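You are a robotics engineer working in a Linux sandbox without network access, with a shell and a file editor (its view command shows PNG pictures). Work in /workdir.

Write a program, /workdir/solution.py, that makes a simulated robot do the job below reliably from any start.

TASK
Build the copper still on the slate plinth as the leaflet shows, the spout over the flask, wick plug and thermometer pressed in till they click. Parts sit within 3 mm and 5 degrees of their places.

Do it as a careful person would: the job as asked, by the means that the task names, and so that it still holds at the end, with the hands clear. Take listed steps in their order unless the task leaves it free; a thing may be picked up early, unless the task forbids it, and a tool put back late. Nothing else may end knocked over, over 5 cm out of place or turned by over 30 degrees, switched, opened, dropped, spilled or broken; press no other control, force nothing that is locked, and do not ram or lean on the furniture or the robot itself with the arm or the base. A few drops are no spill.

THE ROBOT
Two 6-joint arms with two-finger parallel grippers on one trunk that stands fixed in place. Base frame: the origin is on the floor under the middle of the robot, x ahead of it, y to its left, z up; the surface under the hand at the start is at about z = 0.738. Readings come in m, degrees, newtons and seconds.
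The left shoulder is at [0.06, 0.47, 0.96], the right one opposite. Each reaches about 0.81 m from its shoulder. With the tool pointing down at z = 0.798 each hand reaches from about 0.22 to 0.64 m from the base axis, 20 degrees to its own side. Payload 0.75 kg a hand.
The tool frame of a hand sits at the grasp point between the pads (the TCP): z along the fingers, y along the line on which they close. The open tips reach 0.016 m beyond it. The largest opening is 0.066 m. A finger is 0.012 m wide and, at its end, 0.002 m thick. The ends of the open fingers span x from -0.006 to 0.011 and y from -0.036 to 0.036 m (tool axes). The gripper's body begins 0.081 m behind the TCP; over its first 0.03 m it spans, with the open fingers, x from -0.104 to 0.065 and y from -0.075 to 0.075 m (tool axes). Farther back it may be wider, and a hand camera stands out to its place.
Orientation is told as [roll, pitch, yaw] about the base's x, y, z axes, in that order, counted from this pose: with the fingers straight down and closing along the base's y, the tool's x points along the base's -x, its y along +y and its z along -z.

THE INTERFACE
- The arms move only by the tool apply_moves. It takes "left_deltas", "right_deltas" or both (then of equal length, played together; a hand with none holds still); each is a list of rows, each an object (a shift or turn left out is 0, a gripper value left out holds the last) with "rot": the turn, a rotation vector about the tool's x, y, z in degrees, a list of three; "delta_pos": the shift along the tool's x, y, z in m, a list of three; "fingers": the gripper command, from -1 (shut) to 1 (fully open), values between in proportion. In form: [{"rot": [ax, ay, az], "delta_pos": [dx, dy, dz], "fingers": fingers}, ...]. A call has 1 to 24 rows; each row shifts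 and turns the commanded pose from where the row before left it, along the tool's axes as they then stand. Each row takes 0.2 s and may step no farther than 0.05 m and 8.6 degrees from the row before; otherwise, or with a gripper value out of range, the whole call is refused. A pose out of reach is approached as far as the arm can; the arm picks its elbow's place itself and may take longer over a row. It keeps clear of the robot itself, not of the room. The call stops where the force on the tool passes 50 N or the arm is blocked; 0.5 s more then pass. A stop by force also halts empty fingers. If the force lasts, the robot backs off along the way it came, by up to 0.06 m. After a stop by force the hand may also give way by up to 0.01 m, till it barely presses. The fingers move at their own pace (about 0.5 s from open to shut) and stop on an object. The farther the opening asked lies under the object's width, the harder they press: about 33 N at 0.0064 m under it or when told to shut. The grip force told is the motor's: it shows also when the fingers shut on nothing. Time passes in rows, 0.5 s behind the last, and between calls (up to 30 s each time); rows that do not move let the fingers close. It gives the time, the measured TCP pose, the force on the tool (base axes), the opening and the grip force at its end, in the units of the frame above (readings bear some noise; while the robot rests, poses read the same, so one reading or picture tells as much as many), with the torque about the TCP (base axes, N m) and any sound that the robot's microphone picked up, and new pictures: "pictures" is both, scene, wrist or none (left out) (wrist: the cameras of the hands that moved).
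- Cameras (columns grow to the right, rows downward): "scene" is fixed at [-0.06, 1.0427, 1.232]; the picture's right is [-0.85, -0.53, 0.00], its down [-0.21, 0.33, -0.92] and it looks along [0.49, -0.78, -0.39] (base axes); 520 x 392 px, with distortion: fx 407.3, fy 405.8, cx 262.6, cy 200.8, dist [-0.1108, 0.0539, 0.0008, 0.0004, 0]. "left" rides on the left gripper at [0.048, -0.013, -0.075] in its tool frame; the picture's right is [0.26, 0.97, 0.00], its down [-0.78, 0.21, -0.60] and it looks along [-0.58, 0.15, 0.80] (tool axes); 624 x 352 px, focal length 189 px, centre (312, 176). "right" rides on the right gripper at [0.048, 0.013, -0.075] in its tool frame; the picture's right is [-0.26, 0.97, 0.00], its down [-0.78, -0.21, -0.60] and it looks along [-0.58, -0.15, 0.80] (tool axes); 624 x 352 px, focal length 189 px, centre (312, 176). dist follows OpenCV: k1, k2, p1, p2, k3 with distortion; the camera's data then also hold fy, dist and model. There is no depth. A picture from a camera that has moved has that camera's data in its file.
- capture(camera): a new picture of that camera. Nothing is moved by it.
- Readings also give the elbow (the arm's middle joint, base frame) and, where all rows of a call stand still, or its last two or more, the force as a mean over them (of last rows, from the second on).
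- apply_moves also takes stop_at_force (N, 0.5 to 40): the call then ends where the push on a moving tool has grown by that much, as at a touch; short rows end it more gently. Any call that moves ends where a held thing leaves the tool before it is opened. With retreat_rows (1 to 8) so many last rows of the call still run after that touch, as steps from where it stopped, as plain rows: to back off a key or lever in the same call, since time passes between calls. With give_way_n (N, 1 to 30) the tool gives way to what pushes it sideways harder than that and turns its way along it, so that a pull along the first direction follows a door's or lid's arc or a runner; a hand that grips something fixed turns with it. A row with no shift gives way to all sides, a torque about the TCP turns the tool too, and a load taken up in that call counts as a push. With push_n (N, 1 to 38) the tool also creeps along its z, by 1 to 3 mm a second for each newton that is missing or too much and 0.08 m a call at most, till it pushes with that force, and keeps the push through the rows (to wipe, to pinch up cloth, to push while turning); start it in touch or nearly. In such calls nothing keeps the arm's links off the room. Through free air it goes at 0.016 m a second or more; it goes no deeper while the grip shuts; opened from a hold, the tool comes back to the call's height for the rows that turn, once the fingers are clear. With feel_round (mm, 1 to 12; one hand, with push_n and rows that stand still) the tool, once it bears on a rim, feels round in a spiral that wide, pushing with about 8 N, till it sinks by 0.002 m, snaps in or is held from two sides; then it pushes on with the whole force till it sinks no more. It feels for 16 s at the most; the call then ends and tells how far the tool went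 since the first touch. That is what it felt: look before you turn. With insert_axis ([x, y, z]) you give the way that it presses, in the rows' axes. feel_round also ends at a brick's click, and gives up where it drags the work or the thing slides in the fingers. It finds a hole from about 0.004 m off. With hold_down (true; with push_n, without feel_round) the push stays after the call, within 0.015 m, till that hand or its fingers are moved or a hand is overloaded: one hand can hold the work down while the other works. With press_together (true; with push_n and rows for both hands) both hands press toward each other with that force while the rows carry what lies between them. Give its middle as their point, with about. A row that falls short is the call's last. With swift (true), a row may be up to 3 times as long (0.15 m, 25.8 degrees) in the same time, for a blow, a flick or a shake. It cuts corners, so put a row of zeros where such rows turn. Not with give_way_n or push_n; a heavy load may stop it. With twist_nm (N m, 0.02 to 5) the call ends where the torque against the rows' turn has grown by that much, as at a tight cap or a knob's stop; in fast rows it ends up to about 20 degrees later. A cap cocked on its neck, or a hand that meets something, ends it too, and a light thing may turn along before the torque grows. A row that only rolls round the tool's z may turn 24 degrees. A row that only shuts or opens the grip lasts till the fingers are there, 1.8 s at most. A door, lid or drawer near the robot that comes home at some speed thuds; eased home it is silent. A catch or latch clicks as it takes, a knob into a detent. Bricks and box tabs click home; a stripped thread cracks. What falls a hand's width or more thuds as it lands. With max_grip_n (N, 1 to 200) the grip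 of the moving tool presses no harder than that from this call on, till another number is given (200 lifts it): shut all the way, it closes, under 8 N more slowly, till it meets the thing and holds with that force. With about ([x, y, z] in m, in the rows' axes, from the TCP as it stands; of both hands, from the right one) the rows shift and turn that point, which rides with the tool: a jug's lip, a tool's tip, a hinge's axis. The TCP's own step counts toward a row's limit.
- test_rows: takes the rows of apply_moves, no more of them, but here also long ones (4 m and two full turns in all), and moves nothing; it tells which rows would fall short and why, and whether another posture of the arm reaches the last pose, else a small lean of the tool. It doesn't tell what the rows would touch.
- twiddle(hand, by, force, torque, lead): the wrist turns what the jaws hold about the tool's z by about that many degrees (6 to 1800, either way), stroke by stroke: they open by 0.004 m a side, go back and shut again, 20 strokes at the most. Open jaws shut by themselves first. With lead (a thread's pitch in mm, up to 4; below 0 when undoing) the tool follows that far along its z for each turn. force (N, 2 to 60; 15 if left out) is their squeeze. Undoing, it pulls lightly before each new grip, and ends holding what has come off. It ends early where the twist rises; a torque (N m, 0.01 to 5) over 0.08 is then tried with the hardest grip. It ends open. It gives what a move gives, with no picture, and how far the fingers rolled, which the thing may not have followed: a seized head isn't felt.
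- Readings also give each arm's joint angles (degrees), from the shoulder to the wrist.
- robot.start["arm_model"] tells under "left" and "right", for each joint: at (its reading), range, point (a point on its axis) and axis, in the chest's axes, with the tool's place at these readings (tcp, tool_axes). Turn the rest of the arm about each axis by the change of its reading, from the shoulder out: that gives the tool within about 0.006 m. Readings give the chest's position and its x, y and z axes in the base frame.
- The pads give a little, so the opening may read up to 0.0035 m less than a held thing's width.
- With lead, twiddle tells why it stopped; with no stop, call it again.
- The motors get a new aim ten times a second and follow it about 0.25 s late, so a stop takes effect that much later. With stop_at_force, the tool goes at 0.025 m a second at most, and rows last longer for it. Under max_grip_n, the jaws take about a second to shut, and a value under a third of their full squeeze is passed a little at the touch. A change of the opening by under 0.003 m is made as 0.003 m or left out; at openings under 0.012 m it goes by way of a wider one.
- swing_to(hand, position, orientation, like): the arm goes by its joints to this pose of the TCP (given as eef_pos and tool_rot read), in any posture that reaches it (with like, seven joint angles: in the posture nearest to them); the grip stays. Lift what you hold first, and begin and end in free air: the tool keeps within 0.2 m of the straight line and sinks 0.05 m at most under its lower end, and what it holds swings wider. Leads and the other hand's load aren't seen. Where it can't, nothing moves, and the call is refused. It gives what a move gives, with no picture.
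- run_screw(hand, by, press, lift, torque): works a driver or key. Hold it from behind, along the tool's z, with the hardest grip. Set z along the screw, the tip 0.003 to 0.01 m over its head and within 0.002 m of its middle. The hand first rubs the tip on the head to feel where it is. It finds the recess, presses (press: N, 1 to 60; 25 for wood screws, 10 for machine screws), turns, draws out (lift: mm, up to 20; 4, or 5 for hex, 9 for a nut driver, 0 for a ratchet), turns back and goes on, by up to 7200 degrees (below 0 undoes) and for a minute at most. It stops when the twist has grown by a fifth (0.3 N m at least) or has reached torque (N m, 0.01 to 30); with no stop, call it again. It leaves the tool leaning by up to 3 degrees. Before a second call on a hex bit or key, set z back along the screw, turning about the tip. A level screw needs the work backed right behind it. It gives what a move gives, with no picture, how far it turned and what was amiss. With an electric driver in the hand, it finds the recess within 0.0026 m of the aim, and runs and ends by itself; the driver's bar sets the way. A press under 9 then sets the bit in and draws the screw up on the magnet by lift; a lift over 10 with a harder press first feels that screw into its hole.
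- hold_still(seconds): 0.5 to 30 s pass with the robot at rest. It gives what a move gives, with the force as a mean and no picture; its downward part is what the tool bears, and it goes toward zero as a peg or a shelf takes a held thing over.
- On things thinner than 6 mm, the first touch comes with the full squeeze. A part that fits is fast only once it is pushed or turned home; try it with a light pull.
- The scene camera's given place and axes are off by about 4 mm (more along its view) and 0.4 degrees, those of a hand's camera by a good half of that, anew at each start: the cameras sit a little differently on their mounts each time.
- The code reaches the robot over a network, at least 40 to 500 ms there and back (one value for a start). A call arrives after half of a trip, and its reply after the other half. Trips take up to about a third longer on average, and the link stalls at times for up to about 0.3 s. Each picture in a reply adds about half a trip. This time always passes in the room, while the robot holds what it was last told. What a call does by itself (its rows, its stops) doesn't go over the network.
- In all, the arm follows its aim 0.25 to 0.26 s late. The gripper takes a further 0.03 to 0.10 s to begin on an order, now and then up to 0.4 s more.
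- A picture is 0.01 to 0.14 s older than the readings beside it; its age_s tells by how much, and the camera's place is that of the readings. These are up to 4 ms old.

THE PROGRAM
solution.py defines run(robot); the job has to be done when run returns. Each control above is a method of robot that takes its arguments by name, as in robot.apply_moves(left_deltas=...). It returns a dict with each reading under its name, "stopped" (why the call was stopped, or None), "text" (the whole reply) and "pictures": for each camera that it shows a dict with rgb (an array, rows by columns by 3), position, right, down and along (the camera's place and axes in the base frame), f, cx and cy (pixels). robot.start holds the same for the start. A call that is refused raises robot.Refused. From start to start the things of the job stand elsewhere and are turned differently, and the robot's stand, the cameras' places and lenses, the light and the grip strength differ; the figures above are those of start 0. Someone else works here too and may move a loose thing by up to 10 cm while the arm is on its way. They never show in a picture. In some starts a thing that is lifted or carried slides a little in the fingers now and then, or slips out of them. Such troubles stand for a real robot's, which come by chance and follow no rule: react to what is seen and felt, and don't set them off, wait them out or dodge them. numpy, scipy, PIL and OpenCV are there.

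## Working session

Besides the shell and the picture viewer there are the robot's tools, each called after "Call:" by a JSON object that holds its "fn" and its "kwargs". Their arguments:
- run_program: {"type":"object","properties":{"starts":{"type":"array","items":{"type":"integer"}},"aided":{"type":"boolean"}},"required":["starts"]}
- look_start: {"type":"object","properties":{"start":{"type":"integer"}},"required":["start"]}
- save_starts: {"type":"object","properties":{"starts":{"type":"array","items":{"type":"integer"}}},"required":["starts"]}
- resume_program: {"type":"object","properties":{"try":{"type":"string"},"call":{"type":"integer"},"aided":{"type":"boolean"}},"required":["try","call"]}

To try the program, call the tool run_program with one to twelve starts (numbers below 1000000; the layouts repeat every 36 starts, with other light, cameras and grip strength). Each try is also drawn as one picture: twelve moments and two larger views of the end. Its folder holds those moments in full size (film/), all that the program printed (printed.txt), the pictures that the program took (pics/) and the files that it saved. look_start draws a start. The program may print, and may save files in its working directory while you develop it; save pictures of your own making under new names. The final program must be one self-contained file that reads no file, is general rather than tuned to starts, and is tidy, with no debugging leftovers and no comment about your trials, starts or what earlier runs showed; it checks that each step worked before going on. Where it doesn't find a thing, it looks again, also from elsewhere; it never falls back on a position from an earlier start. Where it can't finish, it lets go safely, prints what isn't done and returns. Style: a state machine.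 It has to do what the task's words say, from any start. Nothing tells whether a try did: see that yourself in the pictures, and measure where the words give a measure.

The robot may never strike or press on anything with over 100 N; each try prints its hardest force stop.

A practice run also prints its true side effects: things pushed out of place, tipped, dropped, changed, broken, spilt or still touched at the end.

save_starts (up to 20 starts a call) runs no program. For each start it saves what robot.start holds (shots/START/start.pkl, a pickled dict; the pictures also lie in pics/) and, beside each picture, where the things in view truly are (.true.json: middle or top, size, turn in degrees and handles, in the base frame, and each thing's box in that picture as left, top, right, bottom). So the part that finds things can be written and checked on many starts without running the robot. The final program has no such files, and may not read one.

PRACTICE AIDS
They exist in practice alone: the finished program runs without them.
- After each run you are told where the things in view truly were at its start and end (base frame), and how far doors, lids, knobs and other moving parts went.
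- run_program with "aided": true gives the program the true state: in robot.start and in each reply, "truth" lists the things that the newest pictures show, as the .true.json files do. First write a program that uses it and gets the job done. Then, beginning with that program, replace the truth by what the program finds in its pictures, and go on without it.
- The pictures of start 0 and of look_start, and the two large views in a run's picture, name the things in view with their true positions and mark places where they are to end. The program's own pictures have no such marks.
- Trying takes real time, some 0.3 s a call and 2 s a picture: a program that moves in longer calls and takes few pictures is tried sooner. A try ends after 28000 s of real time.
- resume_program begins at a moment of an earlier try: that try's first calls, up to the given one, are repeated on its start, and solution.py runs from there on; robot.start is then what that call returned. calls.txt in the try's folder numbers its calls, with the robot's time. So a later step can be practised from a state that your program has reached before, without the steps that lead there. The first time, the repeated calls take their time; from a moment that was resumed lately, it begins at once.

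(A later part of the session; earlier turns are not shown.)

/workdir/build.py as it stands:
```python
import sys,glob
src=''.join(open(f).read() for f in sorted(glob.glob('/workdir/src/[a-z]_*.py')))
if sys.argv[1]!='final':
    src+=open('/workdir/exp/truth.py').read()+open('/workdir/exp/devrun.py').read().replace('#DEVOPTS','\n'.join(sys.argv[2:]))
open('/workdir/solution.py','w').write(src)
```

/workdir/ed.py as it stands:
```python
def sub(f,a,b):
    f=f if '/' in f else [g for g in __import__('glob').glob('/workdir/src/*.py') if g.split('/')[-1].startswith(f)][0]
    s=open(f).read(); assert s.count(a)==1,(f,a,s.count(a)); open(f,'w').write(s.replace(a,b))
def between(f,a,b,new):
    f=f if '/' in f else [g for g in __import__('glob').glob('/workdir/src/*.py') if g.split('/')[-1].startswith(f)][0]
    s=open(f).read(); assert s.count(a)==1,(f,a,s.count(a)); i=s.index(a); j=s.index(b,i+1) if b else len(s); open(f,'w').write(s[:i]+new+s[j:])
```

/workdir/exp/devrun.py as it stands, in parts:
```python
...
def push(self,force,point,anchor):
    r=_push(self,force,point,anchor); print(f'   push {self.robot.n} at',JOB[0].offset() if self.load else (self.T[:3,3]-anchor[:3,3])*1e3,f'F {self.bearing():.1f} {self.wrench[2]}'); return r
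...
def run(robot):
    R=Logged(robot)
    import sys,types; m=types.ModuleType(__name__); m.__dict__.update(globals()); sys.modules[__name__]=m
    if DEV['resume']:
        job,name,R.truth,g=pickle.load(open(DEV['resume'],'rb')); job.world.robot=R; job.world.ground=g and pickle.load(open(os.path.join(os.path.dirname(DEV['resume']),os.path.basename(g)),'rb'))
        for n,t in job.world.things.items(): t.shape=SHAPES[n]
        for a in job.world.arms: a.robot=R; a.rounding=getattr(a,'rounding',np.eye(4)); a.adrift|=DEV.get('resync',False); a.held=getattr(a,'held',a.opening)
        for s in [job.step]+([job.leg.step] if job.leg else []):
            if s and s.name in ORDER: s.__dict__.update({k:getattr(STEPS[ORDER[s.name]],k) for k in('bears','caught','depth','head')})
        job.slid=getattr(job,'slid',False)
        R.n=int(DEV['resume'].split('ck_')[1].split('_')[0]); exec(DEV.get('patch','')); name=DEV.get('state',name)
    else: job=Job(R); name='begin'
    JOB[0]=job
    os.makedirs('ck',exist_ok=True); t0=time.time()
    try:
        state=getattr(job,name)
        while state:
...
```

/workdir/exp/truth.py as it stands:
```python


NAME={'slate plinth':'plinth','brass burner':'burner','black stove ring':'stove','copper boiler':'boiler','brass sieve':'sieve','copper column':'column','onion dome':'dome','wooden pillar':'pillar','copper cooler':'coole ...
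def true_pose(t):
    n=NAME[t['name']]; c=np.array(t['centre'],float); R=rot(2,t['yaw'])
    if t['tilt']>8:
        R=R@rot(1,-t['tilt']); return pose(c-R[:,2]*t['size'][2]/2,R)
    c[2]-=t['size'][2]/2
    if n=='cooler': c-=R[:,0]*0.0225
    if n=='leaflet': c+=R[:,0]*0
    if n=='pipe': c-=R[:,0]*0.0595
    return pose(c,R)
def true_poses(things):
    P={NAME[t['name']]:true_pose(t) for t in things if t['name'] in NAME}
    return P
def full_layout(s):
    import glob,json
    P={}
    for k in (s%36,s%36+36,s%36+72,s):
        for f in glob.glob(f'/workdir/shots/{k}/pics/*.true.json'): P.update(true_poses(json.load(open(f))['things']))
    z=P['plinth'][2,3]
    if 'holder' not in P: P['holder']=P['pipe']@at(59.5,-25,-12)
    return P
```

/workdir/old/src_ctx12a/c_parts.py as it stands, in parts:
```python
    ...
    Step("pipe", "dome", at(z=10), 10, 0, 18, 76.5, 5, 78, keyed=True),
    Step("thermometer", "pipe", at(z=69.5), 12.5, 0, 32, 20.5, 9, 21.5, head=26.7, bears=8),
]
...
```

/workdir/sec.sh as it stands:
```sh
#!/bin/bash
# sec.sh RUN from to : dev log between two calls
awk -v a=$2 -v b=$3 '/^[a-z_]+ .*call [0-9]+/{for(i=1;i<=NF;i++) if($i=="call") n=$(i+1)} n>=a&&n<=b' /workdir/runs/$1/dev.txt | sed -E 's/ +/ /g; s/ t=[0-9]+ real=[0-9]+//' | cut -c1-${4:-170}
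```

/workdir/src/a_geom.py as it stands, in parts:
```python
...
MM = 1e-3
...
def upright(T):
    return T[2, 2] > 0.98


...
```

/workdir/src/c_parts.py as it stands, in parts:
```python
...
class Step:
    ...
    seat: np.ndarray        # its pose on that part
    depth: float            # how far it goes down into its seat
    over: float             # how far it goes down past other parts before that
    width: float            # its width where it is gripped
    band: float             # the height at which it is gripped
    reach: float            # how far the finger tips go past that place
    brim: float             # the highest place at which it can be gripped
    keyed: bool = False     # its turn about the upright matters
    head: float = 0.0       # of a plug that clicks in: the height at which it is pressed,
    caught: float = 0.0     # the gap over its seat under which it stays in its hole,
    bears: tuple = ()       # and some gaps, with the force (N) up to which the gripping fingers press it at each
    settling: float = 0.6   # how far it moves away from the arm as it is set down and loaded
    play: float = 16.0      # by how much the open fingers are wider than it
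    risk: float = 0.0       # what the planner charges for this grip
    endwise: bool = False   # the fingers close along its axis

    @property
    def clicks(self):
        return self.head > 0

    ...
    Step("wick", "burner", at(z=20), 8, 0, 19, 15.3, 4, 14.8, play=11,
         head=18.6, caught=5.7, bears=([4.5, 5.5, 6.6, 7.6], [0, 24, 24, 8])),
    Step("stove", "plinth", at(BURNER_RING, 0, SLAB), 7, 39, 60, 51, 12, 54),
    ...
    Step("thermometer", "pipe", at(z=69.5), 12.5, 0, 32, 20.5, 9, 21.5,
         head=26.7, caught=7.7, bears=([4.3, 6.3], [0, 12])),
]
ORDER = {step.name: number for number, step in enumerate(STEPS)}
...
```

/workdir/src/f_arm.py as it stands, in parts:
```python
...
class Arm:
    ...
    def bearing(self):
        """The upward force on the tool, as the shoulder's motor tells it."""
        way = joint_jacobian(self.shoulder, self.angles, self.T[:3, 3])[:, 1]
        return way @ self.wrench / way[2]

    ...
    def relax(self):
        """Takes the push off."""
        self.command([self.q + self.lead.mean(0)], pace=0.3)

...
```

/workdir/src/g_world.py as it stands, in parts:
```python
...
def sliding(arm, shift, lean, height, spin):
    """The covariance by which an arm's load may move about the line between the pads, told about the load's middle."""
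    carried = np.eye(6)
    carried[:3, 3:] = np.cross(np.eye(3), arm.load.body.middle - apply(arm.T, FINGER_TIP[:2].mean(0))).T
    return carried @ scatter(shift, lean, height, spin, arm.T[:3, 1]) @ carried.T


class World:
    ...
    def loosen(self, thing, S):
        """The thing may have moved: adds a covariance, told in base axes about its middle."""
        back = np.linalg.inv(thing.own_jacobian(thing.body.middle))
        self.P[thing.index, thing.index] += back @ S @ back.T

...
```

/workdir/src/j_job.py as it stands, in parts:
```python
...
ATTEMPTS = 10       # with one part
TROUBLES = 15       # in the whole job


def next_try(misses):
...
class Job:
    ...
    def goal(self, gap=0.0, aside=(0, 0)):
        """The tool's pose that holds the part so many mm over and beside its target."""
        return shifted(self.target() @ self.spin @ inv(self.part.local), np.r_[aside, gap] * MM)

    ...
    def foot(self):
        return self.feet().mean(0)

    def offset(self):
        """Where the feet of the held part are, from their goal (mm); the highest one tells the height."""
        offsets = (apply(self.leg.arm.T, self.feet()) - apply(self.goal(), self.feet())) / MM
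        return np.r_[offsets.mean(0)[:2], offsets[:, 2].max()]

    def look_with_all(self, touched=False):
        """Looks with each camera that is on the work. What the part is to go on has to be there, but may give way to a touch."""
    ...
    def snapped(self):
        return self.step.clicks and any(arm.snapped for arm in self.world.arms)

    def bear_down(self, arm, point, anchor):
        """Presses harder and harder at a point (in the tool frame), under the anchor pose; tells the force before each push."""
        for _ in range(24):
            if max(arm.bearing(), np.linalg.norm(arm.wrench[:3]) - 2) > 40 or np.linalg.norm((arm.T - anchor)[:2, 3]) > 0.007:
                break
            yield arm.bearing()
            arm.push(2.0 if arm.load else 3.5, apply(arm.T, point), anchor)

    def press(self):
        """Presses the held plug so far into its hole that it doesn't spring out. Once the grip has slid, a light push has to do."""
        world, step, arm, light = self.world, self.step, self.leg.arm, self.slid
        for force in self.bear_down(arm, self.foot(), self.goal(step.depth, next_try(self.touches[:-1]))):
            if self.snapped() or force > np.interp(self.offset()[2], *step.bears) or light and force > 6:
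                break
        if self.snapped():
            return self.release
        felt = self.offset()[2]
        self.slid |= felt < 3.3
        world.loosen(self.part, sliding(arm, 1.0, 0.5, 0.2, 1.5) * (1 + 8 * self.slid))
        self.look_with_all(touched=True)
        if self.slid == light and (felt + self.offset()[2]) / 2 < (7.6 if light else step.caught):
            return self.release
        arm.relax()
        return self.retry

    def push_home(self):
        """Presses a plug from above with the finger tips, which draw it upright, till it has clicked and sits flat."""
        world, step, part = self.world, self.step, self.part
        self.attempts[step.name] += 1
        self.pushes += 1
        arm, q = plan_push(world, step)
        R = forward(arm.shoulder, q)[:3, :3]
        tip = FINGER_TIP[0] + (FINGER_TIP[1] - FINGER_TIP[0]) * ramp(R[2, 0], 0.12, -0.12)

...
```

```bash
cd /workdir && r=$(ls -t runs | head -1); ./sec.sh $r 465 560 150 | grep -vE "travel|settle" | head -40;  python build.py dev "DEV['resume']='/workdir/runs/056_start216/ck/ck_310_press.pkl'" "DEV['stop']=('stove','approach')" "DEV['once']=1"
```

```text
press wick call 465
 push 466 at [1.3 0.3 6.3] F 8.6 8.8
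 push 467 at [ 1.3 -0. 5.9] F 10.6 11.3
 push 468 at [ 1.3 -0.1 5.9] F 11.7 11.4
 push 469 at [1.2 0.1 5.8] F 12.0 10.6
 push 470 at [1.1 0.1 5.8] F 12.8 11.1
 push 471 at [0.7 0.2 5.7] F 15.7 13.8
 push 472 at [0.2 0.6 5.5] F 17.5 16.0
 push 473 at [0.1 0.9 4.4] F 17.9 16.1
 look 474 l 0.3s burn(0.48,181,2) wick(0.57,53,0) wick(0.59,53,0) | err vs burn [-0.7 0.3 0.5] tilt 0.4/[3]
 look 475 r 0.2s burn(0.71,80,2) | err vs burn [-0.3 0.4 0.5] tilt 0.4/[3]
release wick call 475
check wick call 478
 look 479 l 0.1s burn(0.72,107,2) wick(0.42,129,9) | err vs burn [-1.8 0. 0.8] tilt 0.3/[8]
 look 480 r 0.1s burn(0.62,113,1) wick(0.33,61,3) | err vs burn [-1.7 -0. 0.5] tilt 0.5/[8]
 stray wick [-0.6 2. -1.7] 7
 true seat wick [8] [ 1.9 -0.7 5. ] pl [1.5 0.2 5.5] est [-0.5 -0. 5.7]
 look 481 l 0.1s wick(0.49,110,2) burn(0.71,127,1) | err vs burn [-0.4 1. -0.5] tilt 6.3/[8]
 look 482 r 0.1s burn(0.62,115,1) wick(0.51,62,2) | err vs burn [-1.7 0.7 -0.2] tilt 6.5/[8]
choose wick call 482
push_home wick call 482
 look 487 l 0.2s burn(0.61,176,2) wick(0.62,115,1) | err vs burn [-1.7 0.7 -0.2] tilt 6.6/[8]
 sink 496 True -0.3,-5.0,5.0(F-0.5) -0.5,-4.7,2.2(o0.24 F3.2) -0.9,-4.3,2.3(o0.48 F3.4) -0.7,-4.3,2.1(o0.72 F6.2)
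 push 497 at [1.4 0.4 1.1] F 8.8 9.8
 push 498 at [1.4 0.4 1. ] F 11.9 12.4
 push 499 at [ 1.2 2.2 -0.3] F 15.8 15.8
 push 500 at [ 1.2 2.2 -0.4] F 18.1 18.3
 push 501 at [ 1.2 2.3 -0.7] F 20.5 21.6
 push 502 at [ 1.2 2.4 -0.7] F 19.7 20.8
 push 503 at [ 1.4 2.4 -0.8] F 25.9 25.5
 push 504 at [ 1.4 2.4 -0.8] F 27.0 28.1
 push 505 at [ 1.3 2.5 -0.8] F 26.8 28.1
 push 506 at [ 1.3 2.4 -0.9] F 33.7 33.5
 push 507 at [ 1.3 2.3 -1.1] F 34.5 35.2
 push 508 at [ 1.3 2.3 -1.1] F 36.2 36.7
 push 509 at [ 1.3 2.4 -1.1] F 34.3 36.4
 push 510 at [ 1.3 2.4 -1.2] F 38.9 40.3
 push 511 at [ 1.3 2.3 -1.4] F 39.4 41.8
 SOUND 512 ['heard: snap']
check wick call 514
```

Call:
{"fn": "resume_program", "kwargs": {"try": "056_start216", "call": 310, "aided": true}}

```text
start 216: the program ran to its end; ended at 628 s after 13 calls; force stops 0; side effects: none; picture: runs/072_start216/film.png
truly, at the start (base frame, m): slate plinth middle [0.447, 0.115, 0.751], turned -83.0 degrees; brass burner middle [0.295, 0.131, 0.752], turned -52.0 degrees; black stove ring middle [0.443, 0.381, 0.767], turned 27.0 degrees; copper boiler middle [0.438, 0.53, 0.778], turned -123.0 degrees; brass sieve middle [0.538, 0.298, 0.755], turned -127.0 degrees; copper column middle [0.307, 0.298, 0.763], turned 91.0 degrees; onion dome middle [0.3, 0.399, 0.77], turned 26.0 degrees; wooden pillar middle [0.319, -0.113, 0.779], turned 178.0 degrees; copper cooler middle [0.266, 0.009, 0.779], turned 108.0 degrees; cooling coil middle [0.357, -0.198, 0.785], turned -99.0 degrees; receiving flask middle [0.436, -0.308, 0.769], turned 161.0 degrees; swan neck pipe middle [0.63, -0.15, 0.79], turned -77.0 degrees; wick plug middle [0.558, -0.162, 0.755], turned -29.0 degrees; round thermometer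 middle [0.613, -0.029, 0.751], turned -104.0 degrees; leaflet middle [0.664, 0.532, 0.87], turned -83.0 degrees; knurled spindle middle [0.341, 0.636, 0.788], turned -83.0 degrees
truly, at the end (base frame, m): slate plinth middle [0.447, 0.115, 0.751], turned -83.0 degrees; brass burner middle [0.437, 0.199, 0.772], turned -32.0 degrees; black stove ring middle [0.443, 0.381, 0.767], turned 27.0 degrees; copper boiler middle [0.438, 0.53, 0.778], turned -123.0 degrees; brass sieve middle [0.538, 0.298, 0.755], turned -127.0 degrees; copper column middle [0.307, 0.298, 0.763], turned 91.0 degrees; onion dome middle [0.3, 0.399, 0.77], turned 26.0 degrees; wooden pillar middle [0.451, 0.079, 0.799], turned -161.0 degrees; copper cooler middle [0.266, 0.009, 0.779], turned 108.0 degrees; cooling coil middle [0.357, -0.198, 0.785], turned -99.0 degrees; receiving flask middle [0.459, 0.007, 0.789], turned -170.0 degrees; swan neck pipe middle [0.63, -0.15, 0.79], turned -77.0 degrees; wick plug middle [0.524, 0.214, 0.747], turned -87.0 degrees; round thermometer middle [0.613, -0.029, 0.751], turned -104.0 degrees; pipe holder middle [0.606, -0.156, 0.771], turned -77.0 degrees; leaflet middle [0.664, 0.532, 0.87], turned -83.0 degrees
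Not in place: wick, stove, boiler, sieve, column, dome, cooler, coil, pipe, thermometer
VERDICT wick 88.1 z-30.5 t90 y-0; stove 181.7 z-19.5 t0 y0; boiler 330.6 z-69.5 t0 y-0; sieve 141.4 z-130.0 t0 y-0; column 162.9 z-139.5 t0 y0; dome 241.9 z-179.5 t0 y0; cooler 201.0 z-94.2 t0 y-169; coil 293.8 z-104.2 t0 y-0; pipe 342.5 z-178.5 t0 y6; thermometer 288.5 z-259.5 t0 y-0;
```

```bash
cd /workdir && r=$(ls -t runs | head -1); ./sec.sh $r 310 560 150 | grep -vE "travel|settle" | head -70
```

```text
press wick call 310
 push 311 at [-0.5 -0.1 6.2] F 8.0 8.7
 push 312 at [0.1 0. 5.4] F 9.4 9.6
 push 313 at [0.6 0.2 3.5] F 11.2 10.3
 look 314 l 0.3s burn(0.58,168,2) wick(0.55,70,5) wick(0.62,71,1) | err vs burn [-0.6 0.2 -1. ] tilt 2.5/[7]
 look 315 r 0.2s burn(0.45,78,0) | err vs burn [-0.6 0.3 -1. ] tilt 2.5/[7]
release wick call 315
check wick call 318
 look 319 l 0.2s burn(0.59,185,3) wick(0.24,107,3) | err vs burn [-87.5 -2. 33.8] tilt 0.3/[90]
 look 320 r 0.1s burn(0.43,89,1) wick(0.17,53,0) | err vs burn [-87.5 -2. 33.8] tilt 0.3/[90]
 true seat wick [90] [ 8.7 87.3 -31. ] pl [ 9.1 87.6 -30.5] est [0.5 0.3 3. ]
TROUBLE 320 check the wick has not stayed where it was put
Not in place: wick, stove, boiler, sieve, column, dome, cooler, coil, pipe, thermometer
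VERDICT wick 88.1 z-30.5 t90 y-0; stove 181.7 z-19.5 t0 y0; boiler 330.6 z-69.5 t0 y-0; sieve 141.4 z-130.0 t0 y-0; column 162.9 z-139.5 t0 y0; dome 2
```

```bash
cd /workdir && cat > e.py <<'EOF'
from ed import *
between('c_','    head: float = 0.0','    settling: float','''    head: float = 0.0       # of a plug that clicks in: the height at which it is pressed,
    bears: tuple = ()       # and gaps over its seat, with the force (N) up to which the gripping fingers press it at each
''')
sub('c_','''caught=5.7, bears=([4.5, 5.5, 6.6, 7.6], [0, 24, 24, 8])),''','''bears=([-0.5, 0.5, 6.6, 7.6], [0, 30, 30, 8])),''')
sub('c_','''
         head=26.7, caught=7.7, bears''',''' head=26.7, bears''')
between('j_','    def press(self):','    def push_home','''    def press(self):
        """Presses the held plug into its hole while it stays upright. Let go half way in, the wick springs out:
        where the grip on it slides early, it is set in anew with a light push."""
        world, step, arm, light = self.world, self.step, self.leg.arm, self.slid
        anchor = self.goal(step.depth, self.touches[-1])
        for force in self.bear_down(arm, self.foot(), anchor):
            gap = self.offset()[2]
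            keels = gap < 5 and np.linalg.norm((arm.T - anchor)[:2, 3]) > 0.14 * step.band * MM
            if self.snapped() or keels or force > (6 if light else np.interp(gap, *step.bears)):
                break
        if self.snapped():
            return self.release
        felt = self.offset()[2]
        self.slid |= step.name == "wick" and felt < 5 and arm.bearing() < 15
        world.loosen(self.part, sliding(arm, 1.0, 0.5, 0.2, 1.5) * (1 + 8 * self.slid))
        self.look_with_all(touched=True)
        if self.slid == light and (felt + self.offset()[2]) / 2 < CAUGHT:
            return self.release
        arm.relax()
        return self.retry

''')
sub('j_','''TROUBLES = 15       # in the whole job
''','''TROUBLES = 15       # in the whole job
CAUGHT = 7.6        # the gap over its seat (mm) under which a plug stands in its hole
''')
sub('/workdir/exp/devrun.py',"('bears','caught','depth','head')","('bears','depth','head')")
EOF
python e.py; grep -n caught src/*; python build.py dev "DEV['resume']='/workdir/runs/056_start216/ck/ck_310_press.pkl'" "DEV['stop']=('stove','approach')" "DEV['once']=1"
```

```text
(no output)
```

Call:
{"fn": "resume_program", "kwargs": {"try": "056_start216", "call": 310, "aided": true}}

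```text
start 216: the program ran to its end; ended at 661 s after 38 calls; force stops 0; side effects: none; picture: runs/073_start216/film.png
truly, at the start (base frame, m): slate plinth middle [0.447, 0.115, 0.751], turned -83.0 degrees; brass burner middle [0.295, 0.131, 0.752], turned -52.0 degrees; black stove ring middle [0.443, 0.381, 0.767], turned 27.0 degrees; copper boiler middle [0.438, 0.53, 0.778], turned -123.0 degrees; brass sieve middle [0.538, 0.298, 0.755], turned -127.0 degrees; copper column middle [0.307, 0.298, 0.763], turned 91.0 degrees; onion dome middle [0.3, 0.399, 0.77], turned 26.0 degrees; wooden pillar middle [0.319, -0.113, 0.779], turned 178.0 degrees; copper cooler middle [0.266, 0.009, 0.779], turned 108.0 degrees; cooling coil middle [0.357, -0.198, 0.785], turned -99.0 degrees; receiving flask middle [0.436, -0.308, 0.769], turned 161.0 degrees; swan neck pipe middle [0.63, -0.15, 0.79], turned -77.0 degrees; wick plug middle [0.558, -0.162, 0.755], turned -29.0 degrees; round thermometer middle [0.613, -0.029, 0.751], turned -104.0 degrees; leaflet middle [0.664, 0.532, 0.87], turned -83.0 degrees; knurled spindle middle [0.341, 0.636, 0.788], turned -83.0 degrees
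truly, at the end (base frame, m): slate plinth middle [0.446, 0.115, 0.751], turned -83.0 degrees; brass burner middle [0.435, 0.199, 0.772], turned -32.0 degrees; black stove ring middle [0.443, 0.381, 0.767], turned 27.0 degrees; copper boiler middle [0.438, 0.53, 0.778], turned -123.0 degrees; brass sieve middle [0.538, 0.298, 0.755], turned -127.0 degrees; copper column middle [0.307, 0.298, 0.763], turned 91.0 degrees; onion dome middle [0.3, 0.399, 0.77], turned 26.0 degrees; wooden pillar middle [0.45, 0.08, 0.799], turned -161.0 degrees; copper cooler middle [0.266, 0.009, 0.779], turned 108.0 degrees; cooling coil middle [0.357, -0.198, 0.785], turned -99.0 degrees; receiving flask middle [0.458, 0.007, 0.789], turned -170.0 degrees; swan neck pipe middle [0.63, -0.15, 0.79], turned -77.0 degrees; wick plug middle [0.529, 0.184, 0.747], turned -83.0 degrees; round thermometer middle [0.613, -0.029, 0.751], turned -104.0 degrees; pipe holder middle [0.606, -0.156, 0.771], turned -77.0 degrees; leaflet middle [0.664, 0.532, 0.87], turned -83.0 degrees
Not in place: wick, stove, boiler, sieve, column, dome, cooler, coil, pipe, thermometer
VERDICT wick 99.1 z-30.5 t90 y0; stove 181.8 z-19.5 t0 y0; boiler 330.6 z-69.5 t0 y-0; sieve 142.1 z-130.0 t0 y-0; column 162.1 z-139.5 t0 y0; dome 241.4 z-179.5 t0 y0; cooler 200.1 z-94.2 t0 y-169; coil 293.5 z-104.2 t0 y-0; pipe 343.0 z-178.5 t0 y6; thermometer 289.1 z-259.5 t0 y-0;
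```

```bash
cd /workdir && r=$(ls -t runs | head -1); ./sec.sh $r 310 560 150 | grep -vE "travel|settle" | head -60; python wr.py wick ${r:0:3}
```

```text
press wick call 310
 push 311 at [-0.8 -0.1 6.2] F 7.9 8.1
 push 312 at [0.1 0. 4.3] F 10.5 10.0
 push 313 at [-0.6 0.3 3.7] F 11.0 9.6
 push 314 at [-1.3 1.2 3.1] F 6.7 5.4
 push 315 at [-1.9 1.6 3.1] F 10.3 9.9
 push 316 at [-1.7 1.5 2.9] F 12.7 12.4
 push 317 at [-1.6 1.5 2.6] F 12.6 12.4
 push 318 at [-1.5 1.4 1. ] F 13.0 13.0
 push 319 at [-2.7 1.6 -2. ] F 11.3 10.7
 look 320 l 0.3s burn(0.61,151,14) wick(0.63,74,4) wick(0.62,72,3) | err vs burn [-0.6 1. -1.5] tilt 2.2/[4]
 look 321 r 0.2s burn(0.47,72,2) | err vs burn [-0.4 0.9 -1.6] tilt 2.2/[4]
retry wick call 322
 look 324 l 0.3s burn(0.6,158,1) wick(0.6,72,0) wick(0.61,75,0) | err vs burn [ 0.6 -0.4 -1.9] tilt 0.2/[2]
 look 325 r 0.2s burn(0.44,107,1) | err vs burn [ 0.6 -0.5 -1.8] tilt 0.2/[2]
insert wick call 325
 look 328 l 0.3s burn(0.59,152,2) wick(0.6,71,0) wick(0.61,70,0) | err vs burn [ 0.5 0.2 -2. ] tilt 0.6/[2]
 look 329 r 0.2s burn(0.45,89,1) | err vs burn [ 0.5 0.2 -1.9] tilt 0.6/[2]
 sink 336 True 1.2,-0.9,11.8(F-0.2) 1.3,-1.0,11.4(o0.21 F1.8) -0.2,-0.0,7.2(o0.00 F1.8) 0.2,0.6,6.4(o0.19 F1.3) 0.1,0.5,5.4(o0.29 F4.1) 0.1,0.5,5.3(o0
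press wick call 336
 push 337 at [0.2 0.5 5.2] F 5.0 5.1
 push 338 at [0.4 0.5 3.3] F 12.1 11.3
 look 339 l 0.3s burn(0.62,124,1) wick(0.66,73,0) wick(0.67,74,0) | err vs burn [-0.2 0.5 -1.2] tilt 0.9/[2]
 look 340 r 0.2s burn(0.51,70,0) | err vs burn [-0.1 0.5 -1.1] tilt 0.9/[2]
release wick call 340
check wick call 343
 look 344 l 0.2s burn(0.58,182,0) wick(0.26,105,1) | err vs burn [-95.4 28. 33.5] tilt 0.2/[90]
 look 345 r 0.1s burn(0.45,82,1) wick(0.17,49,0) | err vs burn [-95.4 28. 33.6] tilt 0.2/[90]
 true seat wick [90] [ 39.3 91.5 -31. ] pl [ 39.6 90.8 -30.5] est [-0.7 -1.1 2.9]
TROUBLE 345 check the wick has not stayed where it was put
Not in place: wick, stove, boiler, sieve, column, dome, cooler, coil, pipe, thermometer
VERDICT wick 99.1 z-30.5 t90 y0; stove 181.8 z-19.5 t0 y0; boiler 330.6 z-69.5 t0 y-0; sieve 142.1 z-130.0 t0 y-0; column 162.1 z-139.5 t0 y0; dome 24
073 216 lean2 8t2:2-1 7t2:4-5 5t2:11-11 |5t2 |7t26 |-44t90
```

```bash
cd /workdir && ls src && wc -l src/* && grep -n "def press" -A75 src/j_*.py | head -150
```

```text
a_geom.py
b_solids.py
c_parts.py
d_view.py
e_fit.py
f_arm.py
g_world.py
h_plan.py
i_find.py
j_job.py
   105 src/a_geom.py
   197 src/b_solids.py
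   114 src/c_parts.py
   161 src/d_view.py
    83 src/e_fit.py
   352 src/f_arm.py
   300 src/g_world.py
   427 src/h_plan.py
   335 src/i_find.py
   663 src/j_job.py
  2737 total
490:    def press(self):
491-        """Presses the held plug into its hole while it stays upright. Let go half way in, the wick springs out:
492-        where the grip on it slides early, it is set in anew with a light push."""
493-        world, step, arm, light = self.world, self.step, self.leg.arm, self.slid
494-        anchor = self.goal(step.depth, self.touches[-1])
495-        for force in self.bear_down(arm, self.foot(), anchor):
496-            gap = self.offset()[2]
497-            keels = gap < 5 and np.linalg.norm((arm.T - anchor)[:2, 3]) > 0.14 * step.band * MM
498-            if self.snapped() or keels or force > (6 if light else np.interp(gap, *step.bears)):
499-                break
500-        if self.snapped():
501-            return self.release
502-        felt = self.offset()[2]
503-        self.slid |= step.name == "wick" and felt < 5 and arm.bearing() < 15
504-        world.loosen(self.part, sliding(arm, 1.0, 0.5, 0.2, 1.5) * (1 + 8 * self.slid))
505-        self.look_with_all(touched=True)
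506-        if self.slid == light and (felt + self.offset()[2]) / 2 < CAUGHT:
507-            return self.release
508-        arm.relax()
509-        return self.retry
510-
511-    def push_home(self):
512-        """Presses a plug from above with the finger tips, which draw it upright, till it has clicked and sits flat."""
513-        world, step, part = self.world, self.step, self.part
514-        self.attempts[step.name] += 1
515-        self.pushes += 1
516-        arm, q = plan_push(world, step)
517-        R = forward(arm.shoulder, q)[:3, :3]
518-        tip = FINGER_TIP[0] + (FINGER_TIP[1] - FINGER_TIP[0]) * ramp(R[2, 0], 0.12, -0.12)
519-
520-        def over(gap, drawn=0.4):
521-            head = apply(part.T, step.head * MM * UP)
522-            return pose(head + drawn * (seat_pose(world, step)[:3, 3] - head) * [1, 1, 0] + gap * MM * UP - R @ tip, R)
523-
524-        self.eyes = [arm]
525-        self.park(world.other(arm))
526-        self.go(arm, arm.reach(over(25), q))
527-        self.see_part(arm)
528-        arm.grip(PUSHING_OPENING)
529-        arm.line(over(12), pace=0.3)
530-        arm.settle(over(11), tip, 0.7, 2.0, 1.5)
531-        arm.line(over(3), pace=0.2)
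532-        arm.settle(over(2.5), tip, 0.8, 1.5, 1.5, learn=False)
533-        arm.sink(tip, 0.012)
534-        after = 0
535-        for force in self.bear_down(arm, tip, over(0, 1.0)):
536-            after += self.snapped()
537-            if after > 3 and force > 22:
538-                break
539-        arm.relax()
540-        arm.line(over(25), pace=0.3)
541-        arm.grip(open_for(step))
542-        if self.snapped():
543-            world.put(part, seat_pose(world, step), scatter(0.2, 0.4), world.things[step.base])
544-        world.loosen(part, scatter(0.2, 0.2, 2.5))
545-        return self.check
546-
547-    def set_down(self):
548-        """Puts the part on the table, to grip it anew."""
549-        arm = self.leg.arm
550-        arm.line(self.goal(7), pace=0.3)
551-        self.hover(4.5, 0, np.zeros(2), 2.0)
552-        if not self.sink_to(-8):
553-            raise Trouble(f"nothing bears the {self.step.name}")
554-        self.eyes = [arm]
555-        return self.release
556-
557-    def release(self):
558-        """Lets go and draws the fingers up."""
559-        world, step, part, arm = self.world, self.step, self.part, self.leg.arm
560-        arm.relax()
561-        arm.grip(open_for(step))
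562-        world.leave(arm, self.leg.onto)
563-        world.loosen(part, scatter(0.6, 1.5, 2.0, 0.5))
564-        if part.parent is world.table:
565-            world.lay(part)
```

```bash
cd /workdir && cat ed.py build.py ds.sh sec.sh; ls runs | tail -20
```

```text
def sub(f,a,b):
    f=f if '/' in f else [g for g in __import__('glob').glob('/workdir/src/*.py') if g.split('/')[-1].startswith(f)][0]
    s=open(f).read(); assert s.count(a)==1,(f,a,s.count(a)); open(f,'w').write(s.replace(a,b))
def between(f,a,b,new):
    f=f if '/' in f else [g for g in __import__('glob').glob('/workdir/src/*.py') if g.split('/')[-1].startswith(f)][0]
    s=open(f).read(); assert s.count(a)==1,(f,a,s.count(a)); i=s.index(a); j=s.index(b,i+1) if b else len(s); open(f,'w').write(s[:i]+new+s[j:])
import sys,glob
src=''.join(open(f).read() for f in sorted(glob.glob('/workdir/src/[a-z]_*.py')))
if sys.argv[1]!='final':
    src+=open('/workdir/exp/truth.py').read()+open('/workdir/exp/devrun.py').read().replace('#DEVOPTS','\n'.join(sys.argv[2:]))
open('/workdir/solution.py','w').write(src)
#!/bin/bash
# short view of dev logs
for r in "$@"; do echo "== $r"; python - $r <<'PY'
import sys,re
o=[]
for l in open(f'/workdir/runs/{sys.argv[1]}/dev.txt'):
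    w=l.split()
    if not w: continue
    if w[0]=='approach': o.append(f"\n{w[1][:4]}@{w[3]}{w[6][0].upper()}{'' if w[7] not in('onto=table','onto=holder') else '>'+w[7][5]}{'s' if w[8]!='risk=0' else ''}c{float(w[9][5:]):.0f}")
    elif w[0] in('survey','inspect','retry','push_home','put_aside'): o.append(w[0][:4]+'@'+w[w.index('call')+1])
    elif w[0] in('TROUBLE','REFUSED','Not','The','Traceback','VERDICT'): o.append('<'+l.strip()[:170 if w[0]=='VERDICT' else 70]+'>')
    elif w[0]=='SOUND': o.append(w[3].strip("']")+w[1])
    elif w[0]=='stray': o.append(re.sub(' +',' ',l.strip()))
    elif w[0]=='find' and w[2]=='no': o+=['no-'+w[1][:4]]*(w[1]!='holder' and 'no-'+w[1][:4] not in o[-6:])
    elif w[0]=='find' and '*' not in w[3] and w[1]!='holder': o.append('?'+w[1][:4])
    elif w[0]=='true':
        v=[[float(x) for x in g.split()] for g in re.findall(r'\[([^\]]*)\]',l)]; h=lambda a:(a[0]**2+a[1]**2)**.5
        o.append(f"t{v[0][0]:.0f} s{h(v[1]):.1f}{'' if abs(v[1][2])<1.1 else f'z{v[1][2]:.0f}'} p{h(v[2]):.1f} e{h(v[3]):.1f}")
print(re.sub(r' t0 s[01]\.\d p[01]\.\d e[01]\.\d','',' '.join(o).replace(' \n',' | ')))
PY
done
#!/bin/bash
# sec.sh RUN from to : dev log between two calls
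awk -v a=$2 -v b=$3 '/^[a-z_]+ .*call [0-9]+/{for(i=1;i<=NF;i++) if($i=="call") n=$(i+1)} n>=a&&n<=b' /workdir/runs/$1/dev.txt | sed -E 's/ +/ /g; s/ t=[0-9]+ real=[0-9]+//' | cut -c1-${4:-170}
061_start235
061_start237
061_start244
061_start248
062_start232
063_start248
064_start248
065_start222
065_start223
065_start224
065_start225
065_start226
066_start222
067_start222
068_start222
069_start222
070_start222
071_start222
072_start216
073_start216
```

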